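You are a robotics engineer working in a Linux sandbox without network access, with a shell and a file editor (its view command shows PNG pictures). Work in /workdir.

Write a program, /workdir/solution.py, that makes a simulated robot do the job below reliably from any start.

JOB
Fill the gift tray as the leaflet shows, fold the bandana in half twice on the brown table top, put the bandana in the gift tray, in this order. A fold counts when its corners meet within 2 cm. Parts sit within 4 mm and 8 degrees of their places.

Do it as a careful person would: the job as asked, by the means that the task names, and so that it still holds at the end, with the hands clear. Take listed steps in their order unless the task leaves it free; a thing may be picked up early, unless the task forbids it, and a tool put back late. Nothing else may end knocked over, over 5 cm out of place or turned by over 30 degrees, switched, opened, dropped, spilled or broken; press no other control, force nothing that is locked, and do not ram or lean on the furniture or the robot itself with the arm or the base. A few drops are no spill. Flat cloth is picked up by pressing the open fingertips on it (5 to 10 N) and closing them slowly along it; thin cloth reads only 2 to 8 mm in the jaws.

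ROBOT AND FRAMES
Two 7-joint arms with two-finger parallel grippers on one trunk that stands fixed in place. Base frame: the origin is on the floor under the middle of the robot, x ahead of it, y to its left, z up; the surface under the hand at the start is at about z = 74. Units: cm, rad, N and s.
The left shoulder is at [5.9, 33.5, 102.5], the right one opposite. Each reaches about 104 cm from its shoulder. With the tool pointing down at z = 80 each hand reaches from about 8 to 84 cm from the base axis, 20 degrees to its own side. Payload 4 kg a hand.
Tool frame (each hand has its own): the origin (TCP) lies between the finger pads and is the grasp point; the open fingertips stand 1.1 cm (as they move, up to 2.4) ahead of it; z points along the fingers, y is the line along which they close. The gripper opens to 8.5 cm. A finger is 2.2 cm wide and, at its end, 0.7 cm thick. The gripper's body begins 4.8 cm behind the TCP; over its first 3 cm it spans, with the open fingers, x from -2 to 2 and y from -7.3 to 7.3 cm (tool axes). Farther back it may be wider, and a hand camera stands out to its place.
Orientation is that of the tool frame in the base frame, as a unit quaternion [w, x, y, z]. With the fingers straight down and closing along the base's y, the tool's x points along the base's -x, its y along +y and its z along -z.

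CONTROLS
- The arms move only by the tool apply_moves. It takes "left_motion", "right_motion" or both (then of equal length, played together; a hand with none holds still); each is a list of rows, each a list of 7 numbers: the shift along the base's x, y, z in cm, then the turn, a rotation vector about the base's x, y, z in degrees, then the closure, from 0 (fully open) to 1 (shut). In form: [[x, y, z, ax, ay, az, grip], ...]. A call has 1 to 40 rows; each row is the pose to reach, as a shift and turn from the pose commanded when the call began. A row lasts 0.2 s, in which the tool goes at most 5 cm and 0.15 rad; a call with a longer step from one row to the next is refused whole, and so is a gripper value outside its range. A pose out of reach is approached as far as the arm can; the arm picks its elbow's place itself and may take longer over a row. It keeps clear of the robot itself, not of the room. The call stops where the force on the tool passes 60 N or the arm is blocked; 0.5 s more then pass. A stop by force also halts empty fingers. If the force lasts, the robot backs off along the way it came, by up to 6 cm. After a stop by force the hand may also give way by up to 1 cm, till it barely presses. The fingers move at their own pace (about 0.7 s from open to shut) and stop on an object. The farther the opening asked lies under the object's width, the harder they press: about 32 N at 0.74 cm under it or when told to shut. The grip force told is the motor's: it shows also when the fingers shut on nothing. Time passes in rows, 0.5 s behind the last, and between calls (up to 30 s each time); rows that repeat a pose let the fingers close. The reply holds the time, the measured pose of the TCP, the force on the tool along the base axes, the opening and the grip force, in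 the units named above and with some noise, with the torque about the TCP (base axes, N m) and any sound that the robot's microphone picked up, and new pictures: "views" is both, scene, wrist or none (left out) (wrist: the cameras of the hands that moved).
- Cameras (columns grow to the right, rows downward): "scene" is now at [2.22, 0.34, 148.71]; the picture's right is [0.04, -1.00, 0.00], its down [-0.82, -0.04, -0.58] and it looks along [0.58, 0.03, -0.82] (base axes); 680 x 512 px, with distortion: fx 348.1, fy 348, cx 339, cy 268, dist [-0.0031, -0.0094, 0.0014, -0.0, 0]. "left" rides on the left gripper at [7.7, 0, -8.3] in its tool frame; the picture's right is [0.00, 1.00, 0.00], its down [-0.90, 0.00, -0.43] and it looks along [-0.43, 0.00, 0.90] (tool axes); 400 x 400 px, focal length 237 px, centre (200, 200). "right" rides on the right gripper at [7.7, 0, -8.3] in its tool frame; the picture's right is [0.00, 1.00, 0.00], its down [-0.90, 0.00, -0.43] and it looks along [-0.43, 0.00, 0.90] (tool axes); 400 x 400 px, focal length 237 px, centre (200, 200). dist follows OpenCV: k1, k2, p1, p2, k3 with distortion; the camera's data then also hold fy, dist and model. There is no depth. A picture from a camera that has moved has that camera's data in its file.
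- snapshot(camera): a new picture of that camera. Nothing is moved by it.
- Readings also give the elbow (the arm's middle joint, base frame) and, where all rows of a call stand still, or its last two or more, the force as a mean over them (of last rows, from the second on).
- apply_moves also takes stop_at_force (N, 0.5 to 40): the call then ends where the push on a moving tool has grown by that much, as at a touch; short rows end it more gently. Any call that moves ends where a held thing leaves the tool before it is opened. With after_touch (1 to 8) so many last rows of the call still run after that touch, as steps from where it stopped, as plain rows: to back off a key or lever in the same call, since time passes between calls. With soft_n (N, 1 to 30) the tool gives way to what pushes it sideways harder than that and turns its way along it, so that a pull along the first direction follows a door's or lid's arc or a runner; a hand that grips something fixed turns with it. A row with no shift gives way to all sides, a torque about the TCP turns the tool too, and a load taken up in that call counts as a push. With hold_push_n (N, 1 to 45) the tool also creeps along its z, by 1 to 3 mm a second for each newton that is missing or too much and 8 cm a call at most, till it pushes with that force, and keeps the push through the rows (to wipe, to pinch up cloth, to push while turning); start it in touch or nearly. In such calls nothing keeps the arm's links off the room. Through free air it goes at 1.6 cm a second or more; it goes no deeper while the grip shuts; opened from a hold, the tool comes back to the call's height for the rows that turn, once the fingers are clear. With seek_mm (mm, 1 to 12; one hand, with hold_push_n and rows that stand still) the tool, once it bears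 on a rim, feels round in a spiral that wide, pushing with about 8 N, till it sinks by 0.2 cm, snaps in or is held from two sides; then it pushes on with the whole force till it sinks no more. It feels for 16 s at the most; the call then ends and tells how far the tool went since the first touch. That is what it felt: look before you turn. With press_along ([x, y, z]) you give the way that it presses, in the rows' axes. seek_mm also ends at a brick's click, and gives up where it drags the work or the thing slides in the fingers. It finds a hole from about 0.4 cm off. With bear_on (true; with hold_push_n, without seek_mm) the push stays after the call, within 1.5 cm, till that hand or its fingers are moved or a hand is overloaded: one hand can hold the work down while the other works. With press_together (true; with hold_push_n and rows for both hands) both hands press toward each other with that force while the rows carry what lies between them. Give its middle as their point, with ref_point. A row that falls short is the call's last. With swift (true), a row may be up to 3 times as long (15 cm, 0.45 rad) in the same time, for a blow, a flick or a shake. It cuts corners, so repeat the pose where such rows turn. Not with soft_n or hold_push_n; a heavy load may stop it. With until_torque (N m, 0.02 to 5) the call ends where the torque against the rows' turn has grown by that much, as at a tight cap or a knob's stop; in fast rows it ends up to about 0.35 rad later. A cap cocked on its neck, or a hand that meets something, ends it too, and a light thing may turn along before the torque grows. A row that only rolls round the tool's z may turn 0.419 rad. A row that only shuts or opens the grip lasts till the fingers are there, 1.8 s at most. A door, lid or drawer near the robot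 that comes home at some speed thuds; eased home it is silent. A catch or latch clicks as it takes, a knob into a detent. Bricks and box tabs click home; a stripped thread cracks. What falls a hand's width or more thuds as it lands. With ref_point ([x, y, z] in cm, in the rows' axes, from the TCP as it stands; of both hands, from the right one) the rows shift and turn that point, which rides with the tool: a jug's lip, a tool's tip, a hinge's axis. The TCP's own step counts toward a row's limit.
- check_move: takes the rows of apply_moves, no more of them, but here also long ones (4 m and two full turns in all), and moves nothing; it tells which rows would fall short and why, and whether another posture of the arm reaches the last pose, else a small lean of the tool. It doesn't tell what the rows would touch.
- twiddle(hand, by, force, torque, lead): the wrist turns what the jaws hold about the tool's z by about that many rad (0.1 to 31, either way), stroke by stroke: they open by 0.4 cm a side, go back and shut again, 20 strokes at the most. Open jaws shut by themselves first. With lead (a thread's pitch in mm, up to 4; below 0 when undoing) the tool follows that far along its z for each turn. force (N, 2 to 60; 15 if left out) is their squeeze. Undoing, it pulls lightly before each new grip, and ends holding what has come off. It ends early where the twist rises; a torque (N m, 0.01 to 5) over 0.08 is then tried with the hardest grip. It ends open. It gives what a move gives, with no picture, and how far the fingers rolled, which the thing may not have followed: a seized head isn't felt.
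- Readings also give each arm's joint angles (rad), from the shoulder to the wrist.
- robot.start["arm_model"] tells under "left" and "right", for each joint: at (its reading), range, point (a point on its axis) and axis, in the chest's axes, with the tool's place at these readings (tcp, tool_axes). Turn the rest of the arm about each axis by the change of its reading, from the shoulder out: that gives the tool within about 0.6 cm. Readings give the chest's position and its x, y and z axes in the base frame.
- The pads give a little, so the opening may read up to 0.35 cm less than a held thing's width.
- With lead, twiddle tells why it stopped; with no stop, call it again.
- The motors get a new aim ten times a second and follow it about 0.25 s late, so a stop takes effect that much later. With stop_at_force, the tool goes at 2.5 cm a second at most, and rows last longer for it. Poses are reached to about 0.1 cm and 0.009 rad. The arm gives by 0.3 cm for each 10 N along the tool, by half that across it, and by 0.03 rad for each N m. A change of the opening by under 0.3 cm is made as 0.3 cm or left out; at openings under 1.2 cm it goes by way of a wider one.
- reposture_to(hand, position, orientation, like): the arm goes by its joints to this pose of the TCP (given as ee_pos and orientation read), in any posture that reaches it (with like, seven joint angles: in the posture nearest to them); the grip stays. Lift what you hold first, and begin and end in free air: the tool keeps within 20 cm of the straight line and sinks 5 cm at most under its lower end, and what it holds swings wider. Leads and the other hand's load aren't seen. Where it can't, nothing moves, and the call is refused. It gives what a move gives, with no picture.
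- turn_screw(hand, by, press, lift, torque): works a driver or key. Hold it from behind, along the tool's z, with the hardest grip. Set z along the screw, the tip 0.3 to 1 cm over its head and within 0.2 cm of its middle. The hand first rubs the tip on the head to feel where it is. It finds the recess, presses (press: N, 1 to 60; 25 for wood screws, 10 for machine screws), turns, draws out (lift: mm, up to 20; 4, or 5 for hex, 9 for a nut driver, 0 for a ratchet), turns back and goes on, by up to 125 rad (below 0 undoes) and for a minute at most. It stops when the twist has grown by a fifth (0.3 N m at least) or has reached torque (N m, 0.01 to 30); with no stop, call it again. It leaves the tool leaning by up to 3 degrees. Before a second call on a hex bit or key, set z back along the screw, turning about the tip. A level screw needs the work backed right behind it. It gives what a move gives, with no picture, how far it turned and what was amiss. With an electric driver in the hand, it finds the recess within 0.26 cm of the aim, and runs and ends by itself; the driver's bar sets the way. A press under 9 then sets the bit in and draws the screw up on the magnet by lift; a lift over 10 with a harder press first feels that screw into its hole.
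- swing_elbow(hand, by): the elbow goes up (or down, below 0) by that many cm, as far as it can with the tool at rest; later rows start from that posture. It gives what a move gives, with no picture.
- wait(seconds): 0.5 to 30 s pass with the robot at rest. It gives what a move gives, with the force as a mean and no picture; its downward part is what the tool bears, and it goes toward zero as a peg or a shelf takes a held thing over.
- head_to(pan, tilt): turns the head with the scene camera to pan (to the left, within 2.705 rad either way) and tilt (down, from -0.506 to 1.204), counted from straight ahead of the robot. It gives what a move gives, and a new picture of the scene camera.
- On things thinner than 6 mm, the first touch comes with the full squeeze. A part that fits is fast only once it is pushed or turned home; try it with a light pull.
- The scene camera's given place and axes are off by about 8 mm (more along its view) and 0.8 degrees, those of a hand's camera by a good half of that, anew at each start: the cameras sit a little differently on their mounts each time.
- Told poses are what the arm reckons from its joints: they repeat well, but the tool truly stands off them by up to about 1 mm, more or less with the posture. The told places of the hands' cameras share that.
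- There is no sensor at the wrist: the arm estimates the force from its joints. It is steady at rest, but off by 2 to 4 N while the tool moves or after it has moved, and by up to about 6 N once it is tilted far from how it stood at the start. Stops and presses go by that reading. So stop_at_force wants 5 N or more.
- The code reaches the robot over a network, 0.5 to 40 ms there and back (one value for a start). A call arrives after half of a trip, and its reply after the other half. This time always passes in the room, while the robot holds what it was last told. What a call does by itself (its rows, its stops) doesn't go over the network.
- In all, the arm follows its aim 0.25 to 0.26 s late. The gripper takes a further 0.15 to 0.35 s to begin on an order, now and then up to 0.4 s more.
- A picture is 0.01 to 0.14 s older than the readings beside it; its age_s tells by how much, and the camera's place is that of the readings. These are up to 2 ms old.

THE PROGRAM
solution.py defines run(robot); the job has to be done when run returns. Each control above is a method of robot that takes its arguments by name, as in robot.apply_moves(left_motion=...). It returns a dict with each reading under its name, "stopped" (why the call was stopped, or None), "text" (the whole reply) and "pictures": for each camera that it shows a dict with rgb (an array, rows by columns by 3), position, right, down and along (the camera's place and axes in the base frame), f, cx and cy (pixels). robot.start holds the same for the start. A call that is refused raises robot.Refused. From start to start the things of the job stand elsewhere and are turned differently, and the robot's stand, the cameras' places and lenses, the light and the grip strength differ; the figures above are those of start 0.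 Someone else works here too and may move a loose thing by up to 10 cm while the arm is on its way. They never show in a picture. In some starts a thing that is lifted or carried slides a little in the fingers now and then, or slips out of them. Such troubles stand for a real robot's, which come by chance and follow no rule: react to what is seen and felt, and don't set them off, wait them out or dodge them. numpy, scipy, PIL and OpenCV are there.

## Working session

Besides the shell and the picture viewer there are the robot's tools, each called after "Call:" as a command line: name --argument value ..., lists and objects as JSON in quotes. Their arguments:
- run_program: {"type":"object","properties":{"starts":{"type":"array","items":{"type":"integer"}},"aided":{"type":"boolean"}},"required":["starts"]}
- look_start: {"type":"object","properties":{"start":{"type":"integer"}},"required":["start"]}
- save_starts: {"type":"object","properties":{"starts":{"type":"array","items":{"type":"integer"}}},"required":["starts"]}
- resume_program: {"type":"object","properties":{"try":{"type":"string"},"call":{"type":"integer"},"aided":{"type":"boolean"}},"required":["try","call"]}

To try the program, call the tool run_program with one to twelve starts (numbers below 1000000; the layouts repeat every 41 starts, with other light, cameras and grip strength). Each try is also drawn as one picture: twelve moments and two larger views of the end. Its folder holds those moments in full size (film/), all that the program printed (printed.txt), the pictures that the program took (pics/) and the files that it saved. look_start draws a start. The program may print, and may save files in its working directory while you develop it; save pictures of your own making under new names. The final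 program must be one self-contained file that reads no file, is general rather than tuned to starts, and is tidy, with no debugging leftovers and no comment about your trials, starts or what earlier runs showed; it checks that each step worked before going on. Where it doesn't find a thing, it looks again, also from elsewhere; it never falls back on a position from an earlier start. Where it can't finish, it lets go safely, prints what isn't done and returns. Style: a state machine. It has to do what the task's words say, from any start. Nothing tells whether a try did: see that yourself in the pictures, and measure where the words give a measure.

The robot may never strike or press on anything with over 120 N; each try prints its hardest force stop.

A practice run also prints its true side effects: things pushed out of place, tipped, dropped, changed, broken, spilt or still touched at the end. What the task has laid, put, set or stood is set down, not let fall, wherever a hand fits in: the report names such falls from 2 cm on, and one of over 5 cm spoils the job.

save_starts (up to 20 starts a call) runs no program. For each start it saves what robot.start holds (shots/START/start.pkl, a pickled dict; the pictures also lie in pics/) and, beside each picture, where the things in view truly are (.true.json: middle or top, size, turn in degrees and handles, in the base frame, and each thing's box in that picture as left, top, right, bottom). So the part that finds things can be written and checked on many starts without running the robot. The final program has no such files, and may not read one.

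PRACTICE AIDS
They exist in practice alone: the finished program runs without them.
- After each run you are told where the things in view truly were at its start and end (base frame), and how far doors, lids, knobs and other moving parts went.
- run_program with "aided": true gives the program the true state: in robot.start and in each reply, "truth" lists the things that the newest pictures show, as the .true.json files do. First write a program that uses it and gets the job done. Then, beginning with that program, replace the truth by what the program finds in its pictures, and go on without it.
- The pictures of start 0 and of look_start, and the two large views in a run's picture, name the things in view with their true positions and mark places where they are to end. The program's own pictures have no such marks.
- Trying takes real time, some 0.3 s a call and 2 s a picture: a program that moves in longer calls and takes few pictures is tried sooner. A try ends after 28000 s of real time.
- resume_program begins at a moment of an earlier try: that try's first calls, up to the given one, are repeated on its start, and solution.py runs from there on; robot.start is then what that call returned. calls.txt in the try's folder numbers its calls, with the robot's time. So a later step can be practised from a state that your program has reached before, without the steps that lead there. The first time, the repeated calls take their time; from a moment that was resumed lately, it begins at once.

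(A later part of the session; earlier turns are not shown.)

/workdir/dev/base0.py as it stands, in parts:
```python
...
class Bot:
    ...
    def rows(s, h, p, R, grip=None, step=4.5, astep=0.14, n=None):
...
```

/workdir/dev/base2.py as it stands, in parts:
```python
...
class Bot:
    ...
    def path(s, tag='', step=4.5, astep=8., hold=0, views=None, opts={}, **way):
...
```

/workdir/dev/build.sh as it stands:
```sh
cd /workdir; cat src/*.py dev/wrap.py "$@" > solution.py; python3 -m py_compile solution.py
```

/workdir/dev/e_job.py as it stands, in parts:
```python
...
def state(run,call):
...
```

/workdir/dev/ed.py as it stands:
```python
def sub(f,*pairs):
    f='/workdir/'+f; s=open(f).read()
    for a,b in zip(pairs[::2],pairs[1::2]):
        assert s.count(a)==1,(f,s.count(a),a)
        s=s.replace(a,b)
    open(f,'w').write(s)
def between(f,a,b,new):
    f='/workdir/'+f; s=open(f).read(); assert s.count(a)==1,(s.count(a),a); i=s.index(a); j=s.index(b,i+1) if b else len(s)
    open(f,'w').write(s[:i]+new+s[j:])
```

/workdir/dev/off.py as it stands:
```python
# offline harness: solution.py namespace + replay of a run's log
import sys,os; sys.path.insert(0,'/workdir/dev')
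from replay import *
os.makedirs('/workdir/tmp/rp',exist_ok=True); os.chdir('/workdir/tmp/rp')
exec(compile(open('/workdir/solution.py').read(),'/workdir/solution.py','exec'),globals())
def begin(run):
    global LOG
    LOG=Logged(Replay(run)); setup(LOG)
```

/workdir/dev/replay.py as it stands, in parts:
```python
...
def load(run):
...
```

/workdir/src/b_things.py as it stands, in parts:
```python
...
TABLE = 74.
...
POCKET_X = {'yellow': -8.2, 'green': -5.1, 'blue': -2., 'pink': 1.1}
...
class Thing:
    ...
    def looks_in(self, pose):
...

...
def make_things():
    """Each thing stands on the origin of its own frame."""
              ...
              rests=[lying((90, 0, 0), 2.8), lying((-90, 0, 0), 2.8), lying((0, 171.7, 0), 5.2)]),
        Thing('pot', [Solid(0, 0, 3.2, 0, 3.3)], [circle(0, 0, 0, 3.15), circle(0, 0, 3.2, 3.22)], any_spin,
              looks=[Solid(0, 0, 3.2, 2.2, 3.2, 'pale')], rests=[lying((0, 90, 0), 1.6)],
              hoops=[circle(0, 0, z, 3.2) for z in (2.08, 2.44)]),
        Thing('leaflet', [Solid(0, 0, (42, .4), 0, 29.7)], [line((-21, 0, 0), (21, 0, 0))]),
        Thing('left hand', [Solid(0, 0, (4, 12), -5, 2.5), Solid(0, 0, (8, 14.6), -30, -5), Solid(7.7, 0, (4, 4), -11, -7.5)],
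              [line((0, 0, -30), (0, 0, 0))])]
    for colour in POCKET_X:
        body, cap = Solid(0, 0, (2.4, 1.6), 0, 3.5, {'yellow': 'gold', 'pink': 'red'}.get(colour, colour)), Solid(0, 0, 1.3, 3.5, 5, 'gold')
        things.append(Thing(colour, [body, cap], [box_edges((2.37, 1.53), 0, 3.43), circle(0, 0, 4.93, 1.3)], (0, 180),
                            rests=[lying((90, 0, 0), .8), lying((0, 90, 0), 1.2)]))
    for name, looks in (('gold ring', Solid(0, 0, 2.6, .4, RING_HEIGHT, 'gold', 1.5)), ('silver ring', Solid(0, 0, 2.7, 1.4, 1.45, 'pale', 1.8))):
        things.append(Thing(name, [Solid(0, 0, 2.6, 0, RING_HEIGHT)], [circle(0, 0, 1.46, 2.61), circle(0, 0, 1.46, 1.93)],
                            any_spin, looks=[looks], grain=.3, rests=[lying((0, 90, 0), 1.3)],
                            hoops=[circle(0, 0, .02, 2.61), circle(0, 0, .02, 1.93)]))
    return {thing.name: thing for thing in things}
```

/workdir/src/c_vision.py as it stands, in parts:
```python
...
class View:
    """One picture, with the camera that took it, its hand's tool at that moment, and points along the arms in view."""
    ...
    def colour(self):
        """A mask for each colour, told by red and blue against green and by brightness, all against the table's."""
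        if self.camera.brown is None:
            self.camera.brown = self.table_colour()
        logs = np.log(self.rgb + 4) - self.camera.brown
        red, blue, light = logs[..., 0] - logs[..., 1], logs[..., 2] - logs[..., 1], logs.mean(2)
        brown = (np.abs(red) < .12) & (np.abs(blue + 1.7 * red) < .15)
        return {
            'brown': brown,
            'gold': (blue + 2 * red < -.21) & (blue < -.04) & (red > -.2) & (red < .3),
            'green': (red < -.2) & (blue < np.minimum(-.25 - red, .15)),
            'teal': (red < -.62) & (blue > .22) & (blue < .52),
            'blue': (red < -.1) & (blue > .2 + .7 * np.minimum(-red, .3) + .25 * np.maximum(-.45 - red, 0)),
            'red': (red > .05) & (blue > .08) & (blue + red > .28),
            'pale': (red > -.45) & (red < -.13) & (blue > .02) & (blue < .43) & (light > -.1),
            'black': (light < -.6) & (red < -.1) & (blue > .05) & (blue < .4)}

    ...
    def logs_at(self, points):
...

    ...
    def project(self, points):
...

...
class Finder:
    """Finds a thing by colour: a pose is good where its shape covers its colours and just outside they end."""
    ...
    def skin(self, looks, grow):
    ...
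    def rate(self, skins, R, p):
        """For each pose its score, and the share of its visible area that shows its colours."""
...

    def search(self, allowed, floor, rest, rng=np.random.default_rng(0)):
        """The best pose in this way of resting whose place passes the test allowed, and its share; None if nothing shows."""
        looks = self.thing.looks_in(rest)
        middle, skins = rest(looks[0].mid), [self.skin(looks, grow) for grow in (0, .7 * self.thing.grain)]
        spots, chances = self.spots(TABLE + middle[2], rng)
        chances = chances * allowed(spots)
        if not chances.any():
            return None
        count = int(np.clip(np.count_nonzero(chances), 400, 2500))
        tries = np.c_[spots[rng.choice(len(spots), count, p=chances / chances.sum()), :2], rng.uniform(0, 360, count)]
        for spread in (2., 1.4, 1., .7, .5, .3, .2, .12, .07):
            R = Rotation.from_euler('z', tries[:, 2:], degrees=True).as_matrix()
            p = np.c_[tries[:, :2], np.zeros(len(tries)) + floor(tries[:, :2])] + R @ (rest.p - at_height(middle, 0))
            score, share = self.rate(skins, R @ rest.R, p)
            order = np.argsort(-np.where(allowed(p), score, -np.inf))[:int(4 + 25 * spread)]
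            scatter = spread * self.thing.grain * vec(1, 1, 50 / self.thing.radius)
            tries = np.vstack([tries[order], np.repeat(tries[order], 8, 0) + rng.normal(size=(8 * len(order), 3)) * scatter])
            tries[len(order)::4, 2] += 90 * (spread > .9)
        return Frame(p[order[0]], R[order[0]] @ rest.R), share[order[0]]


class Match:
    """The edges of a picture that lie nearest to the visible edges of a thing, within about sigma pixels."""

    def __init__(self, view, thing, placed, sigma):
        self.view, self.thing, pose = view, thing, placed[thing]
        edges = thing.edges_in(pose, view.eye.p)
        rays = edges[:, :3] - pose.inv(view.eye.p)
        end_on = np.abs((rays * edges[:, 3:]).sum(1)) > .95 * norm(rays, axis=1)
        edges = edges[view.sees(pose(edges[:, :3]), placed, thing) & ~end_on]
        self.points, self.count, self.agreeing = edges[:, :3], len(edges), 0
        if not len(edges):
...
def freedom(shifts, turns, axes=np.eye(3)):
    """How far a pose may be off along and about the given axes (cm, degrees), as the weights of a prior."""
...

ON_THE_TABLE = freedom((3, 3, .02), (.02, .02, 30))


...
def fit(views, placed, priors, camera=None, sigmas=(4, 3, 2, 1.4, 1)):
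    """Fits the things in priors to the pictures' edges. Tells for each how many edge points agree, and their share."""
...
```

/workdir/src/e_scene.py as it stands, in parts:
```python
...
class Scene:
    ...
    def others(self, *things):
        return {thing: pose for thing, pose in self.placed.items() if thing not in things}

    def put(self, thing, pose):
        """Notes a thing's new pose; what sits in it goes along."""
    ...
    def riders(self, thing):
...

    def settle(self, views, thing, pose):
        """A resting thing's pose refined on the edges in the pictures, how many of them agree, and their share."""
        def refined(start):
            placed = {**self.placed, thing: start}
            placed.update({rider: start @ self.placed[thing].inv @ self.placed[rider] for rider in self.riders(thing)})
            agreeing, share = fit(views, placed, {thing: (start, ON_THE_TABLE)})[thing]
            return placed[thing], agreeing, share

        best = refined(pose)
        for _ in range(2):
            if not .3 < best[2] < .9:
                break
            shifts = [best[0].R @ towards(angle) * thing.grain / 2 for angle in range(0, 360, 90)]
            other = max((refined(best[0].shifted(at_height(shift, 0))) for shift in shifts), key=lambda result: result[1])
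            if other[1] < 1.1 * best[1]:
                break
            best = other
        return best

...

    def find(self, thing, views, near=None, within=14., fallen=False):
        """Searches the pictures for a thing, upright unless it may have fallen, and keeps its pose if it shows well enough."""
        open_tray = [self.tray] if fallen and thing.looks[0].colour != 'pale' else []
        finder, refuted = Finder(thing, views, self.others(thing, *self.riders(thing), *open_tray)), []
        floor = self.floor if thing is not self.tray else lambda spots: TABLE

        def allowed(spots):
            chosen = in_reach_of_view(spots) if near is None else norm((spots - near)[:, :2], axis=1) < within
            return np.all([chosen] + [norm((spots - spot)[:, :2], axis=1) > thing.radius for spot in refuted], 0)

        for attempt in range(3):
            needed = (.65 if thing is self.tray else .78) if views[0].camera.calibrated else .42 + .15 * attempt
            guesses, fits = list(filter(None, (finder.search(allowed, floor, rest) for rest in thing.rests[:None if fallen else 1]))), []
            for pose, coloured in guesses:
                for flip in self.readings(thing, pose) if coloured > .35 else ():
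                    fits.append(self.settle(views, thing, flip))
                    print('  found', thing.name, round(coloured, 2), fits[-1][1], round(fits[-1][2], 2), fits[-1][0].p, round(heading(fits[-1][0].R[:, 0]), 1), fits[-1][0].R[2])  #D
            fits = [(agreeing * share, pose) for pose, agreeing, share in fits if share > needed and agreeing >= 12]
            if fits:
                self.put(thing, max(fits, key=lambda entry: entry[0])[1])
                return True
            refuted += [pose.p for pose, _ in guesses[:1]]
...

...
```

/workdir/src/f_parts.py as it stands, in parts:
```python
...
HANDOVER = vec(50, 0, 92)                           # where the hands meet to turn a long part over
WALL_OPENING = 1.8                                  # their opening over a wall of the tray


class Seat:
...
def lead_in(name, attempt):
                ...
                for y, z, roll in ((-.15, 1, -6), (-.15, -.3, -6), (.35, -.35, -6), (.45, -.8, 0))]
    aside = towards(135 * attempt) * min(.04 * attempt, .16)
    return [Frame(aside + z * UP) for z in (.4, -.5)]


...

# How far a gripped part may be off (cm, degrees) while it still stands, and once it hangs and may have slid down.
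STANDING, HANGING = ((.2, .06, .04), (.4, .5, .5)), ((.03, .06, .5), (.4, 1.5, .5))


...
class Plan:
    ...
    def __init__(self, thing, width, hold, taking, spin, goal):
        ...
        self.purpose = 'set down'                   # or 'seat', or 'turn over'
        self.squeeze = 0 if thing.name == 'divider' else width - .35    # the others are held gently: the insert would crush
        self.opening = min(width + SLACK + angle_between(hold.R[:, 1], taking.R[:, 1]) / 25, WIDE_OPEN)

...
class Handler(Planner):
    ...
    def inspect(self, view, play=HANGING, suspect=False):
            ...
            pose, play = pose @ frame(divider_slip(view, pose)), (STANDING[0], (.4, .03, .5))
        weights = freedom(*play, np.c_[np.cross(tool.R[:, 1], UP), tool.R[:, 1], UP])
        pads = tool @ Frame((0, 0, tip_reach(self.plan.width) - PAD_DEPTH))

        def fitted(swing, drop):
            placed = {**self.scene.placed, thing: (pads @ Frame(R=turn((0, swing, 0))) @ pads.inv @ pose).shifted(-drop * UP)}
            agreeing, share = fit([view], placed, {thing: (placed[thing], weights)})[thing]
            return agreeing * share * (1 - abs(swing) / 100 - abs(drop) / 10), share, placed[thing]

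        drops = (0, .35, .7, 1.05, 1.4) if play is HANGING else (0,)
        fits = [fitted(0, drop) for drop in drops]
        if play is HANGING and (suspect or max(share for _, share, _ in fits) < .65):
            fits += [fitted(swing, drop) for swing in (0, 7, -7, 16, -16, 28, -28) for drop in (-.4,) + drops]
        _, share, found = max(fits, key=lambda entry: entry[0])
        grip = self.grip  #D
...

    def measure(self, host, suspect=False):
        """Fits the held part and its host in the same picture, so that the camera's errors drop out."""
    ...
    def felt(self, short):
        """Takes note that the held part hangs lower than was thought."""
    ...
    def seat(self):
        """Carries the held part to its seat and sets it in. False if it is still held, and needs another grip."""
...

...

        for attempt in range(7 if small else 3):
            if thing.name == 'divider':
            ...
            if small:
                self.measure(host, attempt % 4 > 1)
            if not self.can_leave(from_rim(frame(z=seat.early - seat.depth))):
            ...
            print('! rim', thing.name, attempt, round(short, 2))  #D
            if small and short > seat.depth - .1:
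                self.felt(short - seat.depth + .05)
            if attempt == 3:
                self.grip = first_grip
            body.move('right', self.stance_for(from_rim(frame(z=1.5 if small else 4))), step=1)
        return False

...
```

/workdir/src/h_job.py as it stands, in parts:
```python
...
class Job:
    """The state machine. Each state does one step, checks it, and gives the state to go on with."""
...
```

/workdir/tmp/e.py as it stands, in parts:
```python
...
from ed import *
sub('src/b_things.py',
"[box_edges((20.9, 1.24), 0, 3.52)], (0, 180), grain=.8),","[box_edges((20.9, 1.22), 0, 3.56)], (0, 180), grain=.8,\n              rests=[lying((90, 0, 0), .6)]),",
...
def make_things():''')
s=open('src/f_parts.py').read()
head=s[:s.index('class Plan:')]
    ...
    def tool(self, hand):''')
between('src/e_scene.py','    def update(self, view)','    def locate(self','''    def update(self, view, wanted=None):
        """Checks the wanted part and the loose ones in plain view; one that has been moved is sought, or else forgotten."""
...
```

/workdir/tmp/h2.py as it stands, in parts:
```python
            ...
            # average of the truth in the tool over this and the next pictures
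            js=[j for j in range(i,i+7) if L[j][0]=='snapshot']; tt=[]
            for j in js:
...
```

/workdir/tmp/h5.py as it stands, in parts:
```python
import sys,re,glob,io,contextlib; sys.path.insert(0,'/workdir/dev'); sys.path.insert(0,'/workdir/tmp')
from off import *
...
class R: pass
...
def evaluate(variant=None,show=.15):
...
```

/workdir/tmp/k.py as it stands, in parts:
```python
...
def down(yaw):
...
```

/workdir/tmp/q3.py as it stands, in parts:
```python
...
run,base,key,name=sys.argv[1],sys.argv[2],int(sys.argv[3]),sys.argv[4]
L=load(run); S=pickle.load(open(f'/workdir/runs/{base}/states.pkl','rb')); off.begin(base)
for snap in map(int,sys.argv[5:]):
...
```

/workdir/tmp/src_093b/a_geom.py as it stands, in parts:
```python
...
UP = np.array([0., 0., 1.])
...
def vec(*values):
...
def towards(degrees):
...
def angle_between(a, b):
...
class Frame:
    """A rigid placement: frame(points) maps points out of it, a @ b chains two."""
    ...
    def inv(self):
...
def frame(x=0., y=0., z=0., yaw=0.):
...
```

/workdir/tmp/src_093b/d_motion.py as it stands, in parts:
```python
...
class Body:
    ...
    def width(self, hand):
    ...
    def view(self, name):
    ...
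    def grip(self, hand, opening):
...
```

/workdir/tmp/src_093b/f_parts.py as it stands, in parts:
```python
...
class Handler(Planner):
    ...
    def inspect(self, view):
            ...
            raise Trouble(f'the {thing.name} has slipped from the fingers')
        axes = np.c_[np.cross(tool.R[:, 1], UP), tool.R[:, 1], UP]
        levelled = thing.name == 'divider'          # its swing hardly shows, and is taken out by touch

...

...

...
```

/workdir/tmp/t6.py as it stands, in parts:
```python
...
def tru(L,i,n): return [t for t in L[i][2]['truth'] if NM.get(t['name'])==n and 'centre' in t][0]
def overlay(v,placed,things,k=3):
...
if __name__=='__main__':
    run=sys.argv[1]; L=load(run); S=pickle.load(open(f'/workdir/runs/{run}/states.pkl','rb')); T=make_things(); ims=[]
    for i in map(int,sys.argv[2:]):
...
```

```bash
cd /workdir; cat > tmp/h6.py <<'EOF'
import sys; sys.path.insert(0,'/workdir/tmp')
from h5 import *
np.set_printoptions(precision=3)
def mk(first,later):
    def inspect(self,view,play=None,suspect=False):
        thing,tool,pose=self.plan.thing,view.tool,view.tool@self.grip
        play=first if play is STANDING else later
        weights=freedom(*play,np.c_[np.cross(tool.R[:,1],UP),tool.R[:,1],UP])
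        placed={**self.scene.placed,thing:pose}; a,share=fit([view],placed,{thing:(pose,weights)})[thing]
        if share>.55: self.grip=tool.inv@placed[thing]
    return inspect
tight=(.05,.05,.3)
for f,l in eval(sys.argv[1]):
    print(f,l); evaluate(mk(f,l))
EOF
python3 tmp/h6.py "[(STANDING,STANDING),(((.2,.06,.01),tight),((.2,.06,.01),tight))]" > tmp/o1.txt & python3 tmp/h6.py "[(((.2,.06,.01),tight),((.001,.06,.5),tight)),(((.001,.001,.001),tight),((.001,.001,.001),tight))]" > tmp/o2.txt; wait; cat tmp/o1.txt tmp/o2.txt
```

```text
((0.2, 0.06, 0.04), (0.4, 0.5, 0.5)) ((0.2, 0.06, 0.04), (0.4, 0.5, 0.5))
yellow 24 mean [-0.041  0.022  0.008] sd [0.097 0.07  0.087] >.12 [7 2]
pot 5 mean [-0.05   0.001 -0.087] sd [0.065 0.038 0.061] >.12 [1 0]
gold ring 9 mean [-0.014  0.013 -0.062] sd [0.058 0.086 0.035] >.12 [0 1]
[('206', 'gree', [-0.08, -0.04, 0.01], 1.31), ('206', 'pink', [-0.19, -0.09, -0.06], 1.24), ('206', 'pot', [0.04, -0.03, -0.06], 1.45), ('213', 'blue', [-0.16, -0.03, -0.04], -0.18), ('213', 'pink', [-0.18, 0.06, -0.1], 1.13), ('213', 'gold', [-0.0, 0.19, -0.11], -0.11), ('230', 'yell', [0.02, 0.19, 0.06], 1.69), ('232', 'yell', [0.22, 0.05, 0.26], -0.02), ('232', 'gree', [-0.07, 0.11, -0.01], 1.43)]
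((0.2, 0.06, 0.01), (0.05, 0.05, 0.3)) ((0.2, 0.06, 0.01), (0.05, 0.05, 0.3))
yellow 24 mean [-0.069  0.026  0.006] sd [0.125 0.072 0.088] >.12 [8 3]
pot 5 mean [-0.056 -0.003 -0.091] sd [0.057 0.04  0.055] >.12 [1 0]
gold ring 9 mean [-0.017  0.013 -0.068] sd [0.058 0.087 0.034] >.12 [0 1]
[('206', 'yell', [-0.19, 0.01, -0.04], -0.22), ('206', 'gree', [-0.08, -0.04, 0.02], 1.31), ('206', 'pink', [-0.36, -0.1, -0.07], 1.24), ('206', 'pot', [0.01, -0.05, -0.09], 1.45), ('213', 'blue', [-0.17, -0.02, -0.04], -0.18), ('213', 'pink', [-0.18, 0.08, -0.11], 1.13), ('213', 'gold', [0.01, 0.19, -0.11], -0.11), ('230', 'yell', [0.02, 0.22, 0.05], 1.69), ('232', 'yell', [0.24, 0.05, 0.26], -0.02), ('232', 'gree', [-0.16, 0.16, -0.01], 1.43), ('237', 'gree', [-0.28, 0.02, -0.01], 0.1)]
((0.2, 0.06, 0.01), (0.05, 0.05, 0.3)) ((0.001, 0.06, 0.5), (0.05, 0.05, 0.3))
yellow 24 mean [-0.089  0.018  0.007] sd [0.151 0.065 0.169] >.12 [14  3]
pot 5 mean [-0.091 -0.002 -0.123] sd [0.047 0.043 0.048] >.12 [1 0]
gold ring 9 mean [-0.031  0.027 -0.074] sd [0.05  0.098 0.024] >.12 [0 2]
[('206', 'gree', [-0.34, -0.03, -0.15], 1.31), ('206', 'gree', [-0.2, -0.05, -0.01], -0.18), ('206', 'pink', [-0.33, -0.1, -0.04], 1.24), ('206', 'pot', [-0.08, -0.05, -0.16], 1.45), ('207', 'gree', [-0.2, 0.15, -0.1], -0.21), ('213', 'gree', [-0.25, 0.01, -0.15], -0.25), ('213', 'pink', [-0.29, 0.08, -0.26], 1.13), ('213', 'gold', [0.01, 0.19, -0.12], -0.11), ('213', 'silv', [-0.04, 0.17, -0.08], -0.09), ('230', 'yell', [0.14, 0.18, 0.51], 1.69), ('232', 'gree', [-0.24, 0.04, -0.18], 1.43), ('232', 'blue', [-0.18, 0.02, -0.01], -0.1), ('237', 'yell', [0.19, -0.05, 0.32], 0.32), ('237', 'pink', [-0.15, 0.07, -0.11], -0.16)]
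((0.001, 0.001, 0.001), (0.05, 0.05, 0.3)) ((0.001, 0.001, 0.001), (0.05, 0.05, 0.3))
yellow 24 mean [-0.052  0.045  0.006] sd [0.149 0.123 0.088] >.12 [12 13]
pot 5 mean [-0.056  0.014 -0.092] sd [0.056 0.101 0.054] >.12 [0 1]
gold ring 9 mean [ 0.013  0.014 -0.069] sd [0.053 0.048 0.034] >.12 [0 0]
[('206', 'yell', [-0.15, -0.1, -0.04], -0.22), ('206', 'gree', [-0.27, -0.05, 0.02], 1.31), ('206', 'gree', [-0.17, -0.1, -0.01], -0.18), ('206', 'pink', [-0.31, -0.12, -0.07], 1.24), ('206', 'pot', [0.01, -0.08, -0.09], 1.45), ('207', 'yell', [-0.08, 0.18, 0.06], -0.17), ('207', 'gree', [-0.12, 0.2, 0.02], -0.21), ('213', 'yell', [0.15, -0.15, -0.06], 0.08), ('213', 'gree', [-0.21, -0.07, -0.02], -0.25), ('213', 'blue', [-0.16, -0.13, -0.04], -0.18), ('213', 'pink', [-0.33, -0.09, -0.11], 1.13), ('230', 'yell', [0.13, 0.19, 0.05], 1.69), ('230', 'gree', [0.13, 0.15, -0.01], 0.07), ('230', 'blue', [0.18, 0.11, -0.06], 0.12), ('230', 'pot', [-0.12, 0.17, -0.18], -0.1), ('232', 'gree', [-0.09, 0.17, -0.01], 1.43), ('232', 'blue', [-0.02, 0.17, 0.05], -0.1), ('237', 'yell', [0.22, 0.08, 0.04], 0.32), ('237', 'pink', [-0.1, 0.15, -0.1], -0.16)]
```

```bash
cd /workdir; cat > tmp/h7.py <<'EOF'
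import sys; sys.path.insert(0,'/workdir/tmp')
from h5 import *
from t6 import overlay
T=make_things(); rows=[]
for key in [('206','pink'),('213','pink'),('206','green'),('213','blue'),('237','green')]:
    c=[c for c in C if (c['run'][9:],c['name'])==key][0]; J=Job(R); b=J.body; k=b.cameras['right']; k.mount,k.calibrated,k.brown=c['st']['cams']['right']; th=T[c['name']]; row=[]
    for s in [c['pre']]+c['views'][:3:2]:
        b.reading=s['q']; v=View(s['pic'],k,b.tool('right'),b.width('right')); t=s['truth'][c['name']]; pose=frame(*t['centre'][:2],t['centre'][2]-2.5,t['yaw'])
        u,q=(v.project(pose((0,0,2.5)))*3).astype(int)
        for im in (overlay(v,{},[],3),overlay(v,{th:pose},[th],3)):
            row.append(np.pad(im,((150,150),(150,150),(0,0)))[q+150-120:q+150+120,u+150-100:u+150+100])
    rows.append(np.hstack(row))
cv2.imwrite('/workdir/tmp/m.png',np.clip(np.vstack(rows)*1.25,0,255).astype(np.uint8))
EOF
python3 tmp/h7.py
```

```text
(no output)
```

View /workdir/tmp/m.png

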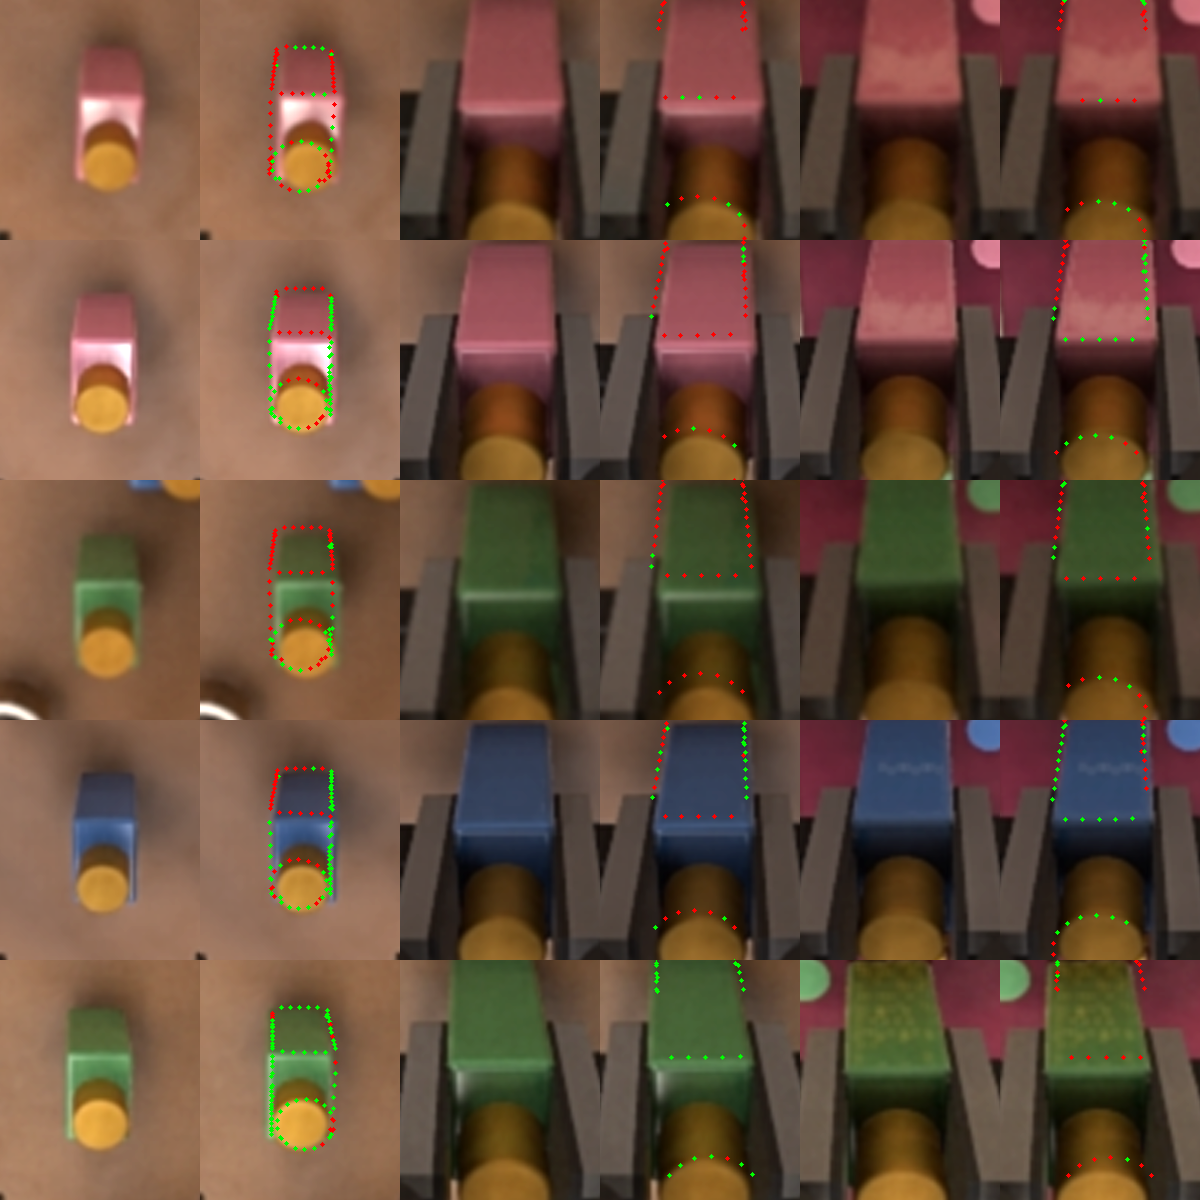

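```bash
cd /workdir; python3 tmp/h6.py "[(STANDING,((.2,.06,.02),(.4,1.5,.5))),(STANDING,((.2,.06,.02),(.4,4,.5)))]" > tmp/o1.txt & python3 tmp/h6.py "[(STANDING,((.2,.06,.01),(.4,.8,.5))),(STANDING,((.1,.06,.1),(.4,.8,.5)))]" > tmp/o2.txt; wait; cat tmp/o1.txt tmp/o2.txt
```

```text
((0.2, 0.06, 0.04), (0.4, 0.5, 0.5)) ((0.2, 0.06, 0.02), (0.4, 1.5, 0.5))
yellow 24 mean [-0.021  0.02   0.004] sd [0.087 0.07  0.089] >.12 [5 2]
pot 5 mean [-0.038  0.002 -0.093] sd [0.065 0.038 0.057] >.12 [1 0]
gold ring 9 mean [-0.021  0.013 -0.065] sd [0.06  0.086 0.035] >.12 [0 1]
[('206', 'gree', [-0.07, -0.05, 0.01], 1.31), ('206', 'pink', [-0.16, -0.09, -0.07], 1.24), ('206', 'pot', [0.05, -0.03, -0.08], 1.45), ('213', 'pink', [-0.16, 0.05, -0.12], 1.13), ('213', 'gold', [-0.0, 0.19, -0.11], -0.11), ('230', 'yell', [0.02, 0.21, 0.06], 1.69), ('232', 'yell', [0.21, 0.07, 0.26], -0.02), ('232', 'gree', [0.06, 0.09, -0.01], 1.43)]
((0.2, 0.06, 0.04), (0.4, 0.5, 0.5)) ((0.2, 0.06, 0.02), (0.4, 4, 0.5))
yellow 24 mean [-0.018  0.019  0.003] sd [0.09  0.068 0.089] >.12 [5 2]
pot 5 mean [-0.026  0.003 -0.095] sd [0.074 0.037 0.055] >.12 [1 0]
gold ring 9 mean [-0.025  0.014 -0.066] sd [0.061 0.088 0.035] >.12 [0 1]
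[('206', 'gree', [-0.06, -0.05, 0.01], 1.31), ('206', 'pink', [-0.16, -0.09, -0.07], 1.24), ('206', 'pot', [0.08, -0.02, -0.08], 1.45), ('213', 'pink', [-0.16, 0.06, -0.12], 1.13), ('213', 'gold', [0.0, 0.19, -0.11], -0.11), ('230', 'yell', [0.02, 0.19, 0.06], 1.69), ('232', 'yell', [0.21, 0.06, 0.26], -0.02), ('232', 'gree', [0.11, 0.08, -0.01], 1.43)]
((0.2, 0.06, 0.04), (0.4, 0.5, 0.5)) ((0.2, 0.06, 0.01), (0.4, 0.8, 0.5))
yellow 24 mean [-0.033  0.023  0.005] sd [0.09  0.065 0.088] >.12 [5 2]
pot 5 mean [-0.05   0.003 -0.091] sd [0.061 0.038 0.058] >.12 [1 0]
gold ring 9 mean [-0.018  0.013 -0.066] sd [0.059 0.087 0.035] >.12 [0 1]
[('206', 'gree', [-0.08, -0.05, 0.02], 1.31), ('206', 'pink', [-0.17, -0.05, -0.07], 1.24), ('206', 'pot', [0.03, -0.03, -0.08], 1.45), ('213', 'pink', [-0.17, 0.06, -0.12], 1.13), ('213', 'gold', [-0.0, 0.19, -0.11], -0.11), ('230', 'yell', [0.02, 0.19, 0.05], 1.69), ('232', 'yell', [0.22, 0.05, 0.26], -0.02), ('232', 'gree', [-0.04, 0.07, -0.01], 1.43)]
((0.2, 0.06, 0.04), (0.4, 0.5, 0.5)) ((0.1, 0.06, 0.1), (0.4, 0.8, 0.5))
yellow 24 mean [-0.052  0.021  0.005] sd [0.11  0.072 0.096] >.12 [8 2]
pot 5 mean [-0.044  0.002 -0.085] sd [0.071 0.038 0.064] >.12 [1 0]
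gold ring 9 mean [-0.013  0.015 -0.056] sd [0.055 0.088 0.034] >.12 [0 1]
[('206', 'gree', [-0.17, -0.05, -0.06], 1.31), ('206', 'pink', [-0.28, -0.1, -0.12], 1.24), ('206', 'pot', [0.06, -0.03, -0.03], 1.45), ('213', 'gree', [-0.16, 0.01, -0.08], -0.25), ('213', 'pink', [-0.18, 0.05, -0.08], 1.13), ('213', 'gold', [0.0, 0.19, -0.11], -0.11), ('230', 'yell', [0.03, 0.2, 0.12], 1.69), ('232', 'yell', [0.21, 0.05, 0.25], -0.02), ('232', 'gree', [-0.18, 0.11, -0.09], 1.43)]
```

```bash
cd /workdir; cat > tmp/e1.py <<'EOF'
import sys; sys.path.insert(0,'/workdir/dev')
from ed import *
# ---- in-hand fits and rim search
sub('src/f_parts.py',
'''    aside = towards(135 * attempt) * min(.04 * attempt, .16)
    return [Frame(aside + z * UP) for z in (.4, -.5)]
''','''    return [Frame((*NUDGES[attempt], z)) for z in (.4, -.5)]
''',
'''WALL_OPENING = 1.8                                  # their opening over a wall of the tray
''','''WALL_OPENING = 1.8                                  # their opening over a wall of the tray
NUDGES = (0, 0), (.07, 0), (-.12, .06), (.1, -.14), (.1, .16), (-.14, -.12), (.27, 0), (-.27, 0)    # to feel for a small part's seat
''',
'''# How far a gripped part may be off (cm, degrees) while it still stands, and once it hangs and may have slid down.
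STANDING, HANGING = ((.2, .06, .04), (.4, .5, .5)), ((.03, .06, .5), (.4, 1.5, .5))
''','''# How far a gripped part may be off (cm, degrees) while it still stands, once it hangs, and when it has slid down.
STANDING, HANGING, SLID = ((.2, .06, .04), (.4, .5, .5)), ((.2, .06, .02), (.4, 1.5, .5)), ((.05, .06, .5), (.4, 1.5, .5))
''',
'''        self.squeeze = 0 if thing.name == 'divider' else width - .35    # the others are held gently: the insert would crush
''','''        # The fingers follow a miniature down to its narrow cap, should it slide. The insert would crush in a hard grip.
        self.squeeze = 0 if thing.name == 'divider' or thing.name in POCKET_X else width - .35
''',
'''        weights = freedom(*play, np.c_[np.cross(tool.R[:, 1], UP), tool.R[:, 1], UP])
        pads =''','''        axes = np.c_[np.cross(tool.R[:, 1], UP), tool.R[:, 1], UP]
        pads =''',
'''            agreeing, share = fit([view], placed, {thing: (placed[thing], weights)})[thing]
            return agreeing * share * (1 - abs(swing) / 100 - abs(drop) / 10), share, placed[thing]

        drops = (0, .35, .7, 1.05, 1.4) if play is HANGING else (0,)
        fits = [fitted(0, drop) for drop in drops]
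        if play is HANGING and (suspect or max(share for _, share, _ in fits) < .65):
            fits += [fitted(swing, drop) for swing in (0, 7, -7, 16, -16, 28, -28) for drop in (-.4,) + drops]
''','''            agreeing, share = fit([view], placed, {thing: (placed[thing], freedom(*(SLID if drop else play), axes))})[thing]
            return agreeing * share * (1 - abs(swing) / 100 - .25 * bool(drop)), share, placed[thing]

        fits, drops = [fitted(0, 0)], (0, .35, .7, 1.05, 1.4, 1.8, 2.2, 2.6)
        if play is HANGING and fits[0][1] < .85:
            fits += [fitted(0, drop) for drop in drops[1:]]
        if play is HANGING and (suspect or max(share for _, share, _ in fits) < .65):
            fits += [fitted(swing, drop) for swing in (0, 7, -7, 16, -16, 28, -28) for drop in (-.4,) + drops]
''',
"for attempt in range(7 if small else 3):","for attempt in range(len(NUDGES) if small else 3):",
'''            if small and short > seat.depth - .1:
                self.felt(short - seat.depth + .05)
            if attempt == 3:
                self.grip = first_grip
''','''            if small:                               # on the rim the part's height is felt: it is no higher than at first
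                self.felt(max(short - seat.depth + .05, (body.tool('right').R @ (self.grip.p - first_grip.p))[2]))
''',
"self.measure(host, attempt % 4 > 1)","self.measure(host, attempt % 3 == 2)")
EOF
python3 tmp/e1.py; sh dev/build.sh; python3 tmp/h5.py; python3 - <<'EOF'
import pickle
for r in ('121_start207','121_start232','121_start229','121_start213'):
    S=pickle.load(open(f'/workdir/runs/{r}/states.pkl','rb')); print(r,[(k,v['name'][:7],len(v['hosts'])) for k,v in S.items() if v['name'][:4] not in('seat','chec')])
EOF
```

```text
yellow 24 mean [-0.028  0.018 -0.012] sd [0.08  0.07  0.075] >.12 [5 2]
pot 5 mean [-0.038  0.002 -0.093] sd [0.065 0.038 0.057] >.12 [1 0]
gold ring 9 mean [-0.021  0.013 -0.065] sd [0.06  0.086 0.035] >.12 [0 1]
[('206', 'gree', [-0.07, -0.05, 0.01], 1.31), ('206', 'pink', [-0.16, -0.09, -0.07], 1.24), ('206', 'pot', [0.05, -0.03, -0.08], 1.45), ('213', 'pink', [-0.16, 0.05, -0.12], 1.13), ('213', 'gold', [-0.0, 0.19, -0.11], -0.11), ('230', 'yell', [0.02, 0.21, 0.06], 1.69), ('232', 'gree', [0.06, 0.09, -0.01], 1.43)]
121_start207 [(14, 'find_pa', 0), (37, 'next_pa', 1), (53, 'next_pa', 2), (70, 'next_pa', 3), (87, 'next_pa', 4), (104, 'next_pa', 5), (111, 'set_par', 5), (117, 'take_pa', 5), (134, 'next_pa', 6), (151, 'next_pa', 7), (168, 'next_pa', 8), (185, 'next_pa', 9), (190, 'draw_ba', 9), (196, 'fold_on', 9), (217, 'fold_ag', 9), (239, 'turn_tr', 9), (249, 'turn_tr', 9), (251, 'stow_ba', 9), (268, 'smooth_', 9), (275, 'smooth_', 9), (285, 'return_', 9)]
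121_start232 [(14, 'find_pa', 0), (25, 'fetch_t', 0), (48, 'next_pa', 1), (56, 'recover', 1), (62, 'find_pa', 1), (64, 'fetch_t', 1), (80, 'next_pa', 2), (97, 'next_pa', 3), (105, 'recover', 3), (111, 'find_pa', 3), (113, 'fetch_t', 3), (148, 'next_pa', 4), (156, 'recover', 4), (162, 'find_pa', 4), (164, 'fetch_t', 4), (181, 'next_pa', 5), (190, 'recover', 5), (196, 'find_pa', 5), (217, 'recover', 5), (222, 'find_pa', 5), (243, 'recover', 5), (248, 'find_pa', 5), (270, 'recover', 5), (275, 'find_pa', 5), (296, 'recover', 5), (301, 'find_pa', 5), (322, 'recover', 5), (327, 'find_pa', 5), (348, 'recover', 5), (353, 'find_pa', 5), (374, 'recover', 5), (379, 'find_pa', 5), (400, 'recover', 5), (405, 'find_pa', 5), (426, 'recover', 5), (431, 'find_pa', 5), (452, 'recover', 5)]
121_start229 [(14, 'find_pa', 0), (24, 'fetch_t', 0), (32, 'recover', 0), (38, 'find_pa', 0), (40, 'fetch_t', 0), (43, 'take_pa', 0), (45, 'push_pa', 0), (49, 'take_pa', 0), (51, 'push_pa', 0), (55, 'take_pa', 0), (57, 'push_pa', 0), (61, 'take_pa', 0), (63, 'push_pa', 0), (67, 'take_pa', 0), (69, 'push_pa', 0), (73, 'take_pa', 0), (79, 'push_pa', 0), (83, 'take_pa', 0), (87, 'push_pa', 0), (91, 'take_pa', 0), (112, 'recover', 0), (117, 'find_pa', 0), (138, 'recover', 0), (143, 'find_pa', 0), (151, 'fetch_t', 0)]
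121_start213 [(14, 'find_pa', 0), (36, 'next_pa', 1), (52, 'next_pa', 2), (69, 'next_pa', 3), (86, 'next_pa', 4), (103, 'next_pa', 5), (126, 'next_pa', 6), (143, 'next_pa', 7), (160, 'next_pa', 8), (177, 'next_pa', 9), (182, 'draw_ba', 9), (187, 'fold_on', 9), (208, 'fold_ag', 9), (230, 'turn_tr', 9), (240, 'turn_tr', 9), (242, 'stow_ba', 9), (259, 'smooth_', 9), (266, 'smooth_', 9), (276, 'return_', 9)]
```

```bash
cd /workdir; cat > tmp/c3.py <<'EOF'
import sys; sys.path.insert(0,'/workdir/tmp')
from t6 import *
run='121_start232'; L=load(run); S=pickle.load(open(f'/workdir/runs/{run}/states.pkl','rb')); ims=[]
idx=[i for i in range(197,217) if L[i][0]=='snapshot'][:4]; print(idx,tru(L,idx[0],'pink'))
for i in idx:
    v=view(L,i,S[196]); v.colour; logs=np.log(v.rgb+4)-v.camera.brown; red,blue=logs[...,0]-logs[...,1],logs[...,2]-logs[...,1]
    u,q=v.project(np.array(tru(L,idx[0],'pink')['centre'])).astype(int); cut=lambda im:cv2.resize(np.pad(im,((70,70),(70,70),(0,0)))[q:q+140,u:u+140],None,fx=2.5,fy=2.5,interpolation=cv2.INTER_NEAREST)
    a=np.clip(v.rgb,0,255).astype(np.uint8)[:,:,::-1]; m=np.zeros_like(a); m[v.colour['red']]=(0,0,160); m[v.colour['red']&(red<.55)]=(200,160,255); m[v.colour['gold']]=(0,200,230); m[v.colour['pale']]=(230,230,230)
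    if 0<u<400 and 0<q<400: ims.append(np.vstack([cut(a),cut(m)]))
cv2.imwrite('/workdir/tmp/m.png',np.hstack(ims))
EOF
python3 tmp/c3.py
```

```text
[198, 200, 202, 204] {'name': 'pink miniature', 'centre': [54.9, -66.4, 79.4], 'size': [2.4, 1.6, 5.0], 'yaw': 166.0, 'tilt': 67, 'foot_top_z': [77.3, 81.5]}
```

View /workdir/tmp/m.png

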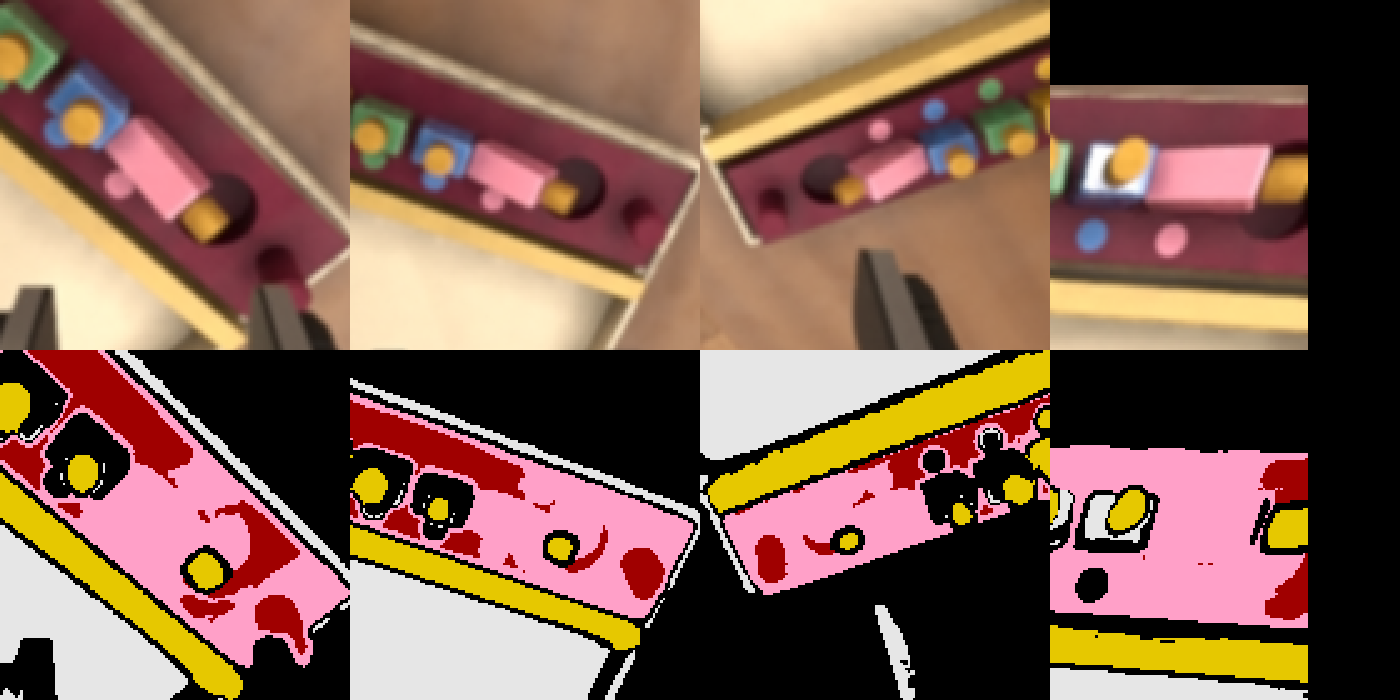

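```bash
cd /workdir; cat > tmp/c4.py <<'EOF'
import sys; sys.path.insert(0,'/workdir/tmp')
from h5 import *
T=make_things()
for c in C:
    if c['name'] not in ('pink','pot'): continue
    J=Job(R); b=J.body; k=b.cameras['right']; k.mount,k.calibrated,k.brown=c['st']['cams']['right']
    def at(s,pts):
        b.reading=s['q']; v=View(s['pic'],k,b.tool('right'),b.width('right')); l=v.logs_at(pts)-k.brown; f=np.c_[l[:,0]-l[:,1],l[:,2]-l[:,1],l.mean(1)]; return np.quantile(f,(.1,.9),axis=0).T.ravel()
    s=c['views'][1]; t=s['truth']['insert']; ins=frame(*t['centre'][:2],74.4,t['yaw'])
    out=['ins',at(s,ins([(x,2,3.8) for x in np.arange(-8,8,.3)]))]
    s=c['views'][-1]
    if c['name']=='pink':
        s=c['pre']; t=s['truth']['pink']; p=frame(*t['centre'][:2],74,t['yaw']); b.reading=s['q']; sg=np.sign(p.inv(b.tool('right')((7.7,0,-8.3)))[0])
        out+=['pink side',at(s,p([(1.2*sg,y,z) for y in (-.3,0,.3) for z in np.arange(.7,2.8,.2)]))]
    print(c['run'],*out)
EOF
python3 tmp/c4.py
```

```text
121_start206 ins [-0.19  0.64  0.21  0.63 -0.6  -0.29] pink side [ 0.22  0.24  0.33  0.36 -0.18 -0.04]
121_start206 ins [-0.27  0.59  0.2   0.62 -0.51  0.28]
121_start207 ins [-0.02  0.6   0.16  0.63 -1.24 -0.39] pink side [ 0.24  0.27  0.35  0.38 -0.13  0.01]
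121_start207 ins [-0.28  0.65  0.2   0.65 -0.66  0.51]
121_start213 ins [-0.16  0.63  0.15  0.63 -1.18 -0.36] pink side [ 0.21  0.26  0.31  0.34 -0.18 -0.01]
121_start213 ins [-0.26  0.57  0.2   0.6  -0.61  0.29]
121_start230 ins [-0.14  0.81  0.14  0.71 -1.02 -0.29] pink side [ 0.25  0.28  0.32  0.35 -0.06  0.07]
121_start230 ins [-0.16  0.63  0.13  0.61 -1.19 -0.38]
121_start237 ins [-0.17  0.76  0.18  0.68 -1.15 -0.35] pink side [ 0.1   0.18  0.09  0.13 -0.51 -0.35]
121_start237 ins [ 0.54  0.73  0.56  0.68 -0.8  -0.38]
```

```bash
cd /workdir; cat > tmp/e1.py <<'EOF'
import sys; sys.path.insert(0,'/workdir/dev')
from ed import *
sub('src/b_things.py',"{'yellow': 'gold', 'pink': 'red'}.get(colour, colour))","'gold' if colour == 'yellow' else colour)")
sub('src/c_vision.py',
'''        return {
            'brown': brown,
''','''        reddish = (red > .05) & (blue > .08) & (blue + red > .28)
        return {
            'brown': brown,
''',
'''            'red': (red > .05) & (blue > .08) & (blue + red > .28),
''','''            'red': reddish,
            'pink': reddish & (red - light < .65),
''',
'''ON_THE_TABLE = freedom((3, 3, .02), (.02, .02, 30))
''','''ON_THE_TABLE, ANYHOW = freedom((3, 3, .02), (.02, .02, 30)), freedom((1, 1, 1), (20, 20, 20))
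''')
between('src/c_vision.py','    def search(self, allowed','\n\nclass Match:','''    def search(self, allowed, floor, rest, rng=np.random.default_rng(0)):
        """The best pose in this way of resting whose place passes the test allowed, and its share; None if nothing shows.

        With no floor given, the thing may be tilted from that way and lie on top of others."""
        looks, loose = self.thing.looks_in(rest), floor is None
        height, skins = rest(looks[0].mid)[2], [self.skin(looks, grow) for grow in (0, .7 * self.thing.grain)]
        levels = TABLE + height + np.linspace(0, 5, 9)[:None if loose else 1]
        spots, chances = (np.concatenate(column) for column in zip(*(self.spots(z, rng) for z in levels)))
        chances = chances * allowed(spots)
        if not chances.any():
            return None
        count, swing = int(np.clip(np.count_nonzero(chances), 400, 2500)), 50 / self.thing.radius
        tries = np.c_[spots[rng.choice(len(spots), count, p=chances / chances.sum())], rng.normal(size=(count, 3)) * (999, 15 * loose, 15 * loose)]
        for spread in np.repeat((2., 1.4, 1., .7, .5, .3, .2, .12, .07), 1 + loose):
            if not loose:
                tries[:, 2] = floor(tries) + height
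            R = Rotation.from_euler('ZYX', tries[:, 3:], degrees=True).as_matrix() @ rest.R
            p = tries[:, :3] - R @ looks[0].mid
            score, share = self.rate(skins, R, p)
            order = np.argsort(-np.where(allowed(p), score, -np.inf))[:int(4 + 25 * spread)]
            scatter = spread * self.thing.grain * vec(1, 1, 1, swing, loose * swing, loose * 20)
            tries = np.vstack([tries[order], np.repeat(tries[order], 8, 0) + rng.normal(size=(8 * len(order), 6)) * scatter])
            tries[len(order)::4, 3] += 90 * (spread > .9)
        return Frame(p[order[0]], R[order[0]]), share[order[0]]
''')
sub('src/e_scene.py',
'''    def settle(self, views, thing, pose):''','''    def settle(self, views, thing, pose, play=ON_THE_TABLE):''',
"fit(views, placed, {thing: (start, ON_THE_TABLE)})[thing]","fit(views, placed, {thing: (start, play)})[thing]",
'''    def find(self, thing, views, near=None, within=14., fallen=False):
        """Searches the pictures for a thing, upright unless it may have fallen, and keeps its pose if it shows well enough."""
        open_tray = [self.tray] if fallen and thing.looks[0].colour != 'pale' else []
        finder, refuted = Finder(thing, views, self.others(thing, *self.riders(thing), *open_tray)), []
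        floor = self.floor if thing is not self.tray else lambda spots: TABLE
''','''    def find(self, thing, views, near=None, within=14., fallen=False, loose=False):
        """Searches the pictures for a thing and keeps its pose if it shows well enough.

        It stands upright unless it may have fallen; a loose one may also be tilted and lie on other things."""
        beneath = [self.tray] * (fallen and thing.looks[0].colour != 'pale') + [self.insert] * loose
        finder, refuted = Finder(thing, views, self.others(thing, *self.riders(thing), *beneath)), []
        floor = None if loose else self.floor if thing is not self.tray else lambda spots: TABLE
''',
"fits.append(self.settle(views, thing, flip))","fits.append(self.settle(views, thing, flip, ANYHOW if loose else ON_THE_TABLE))")
EOF
python3 tmp/e1.py; sh dev/build.sh; cat > tmp/q4.py <<'EOF'
import sys,time; sys.path.insert(0,'/workdir/tmp')
from t6 import *
import off
run,base,key,name=sys.argv[1],sys.argv[2],int(sys.argv[3]),sys.argv[4]
L=load(run); S=pickle.load(open(f'/workdir/runs/{base}/states.pkl','rb')); off.begin(base); rows=[]
for group in sys.argv[5:]:
    snaps=list(map(int,group.split(','))); off.state(base,key); sc=off.scene; V=[view(L,i,S[key]) for i in snaps]; t=sc.things[name]; sc.placed.pop(t,None)
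    u=tru(L,snaps[0],name)
    t0=time.time(); r=sc.find(t,V,np.array(u['centre'])+(2,2,0),fallen=True,loose=len(V)>1); print('==',snaps,r,r and (sc.placed[t]((0,0,t.solids[-1].mid[2]+t.solids[-1].half[2]))/2+sc.placed[t].p/2,round(angle_between(sc.placed[t].R[:,2],UP))),u['centre'],u.get('tilt'),'%.1fs'%(time.time()-t0))
    row=[]
    for v in V:
        x,q=(np.clip(v.project(np.array(u['centre'])),0,399)*3).astype(int); row.append(np.pad(overlay(v,sc.placed,[t]*r,3),((150,150),(150,150),(0,0)))[q:q+300,x:x+300])
    rows.append(np.hstack((row+[row[0]*0]*3)[:3]))
cv2.imwrite('/workdir/tmp/m.png',np.vstack(rows))
EOF
python3 tmp/q4.py 121_start232 121_start232 196 pink 198,200 198,200,202 | cut -c1-170
```

```text
Traceback (most recent call last):
  File "/workdir/tmp/q4.py", line 5, in <module>
    L=load(run); S=pickle.load(open(f'/workdir/runs/{base}/states.pkl','rb')); off.begin(base); rows=[]
                                                                               ~~~~~~~~~^^^^^^
  File "/workdir/dev/off.py", line 8, in begin
    LOG=Logged(Replay(run)); setup(LOG)
                             ^^^^^
NameError: name 'setup' is not defined
```

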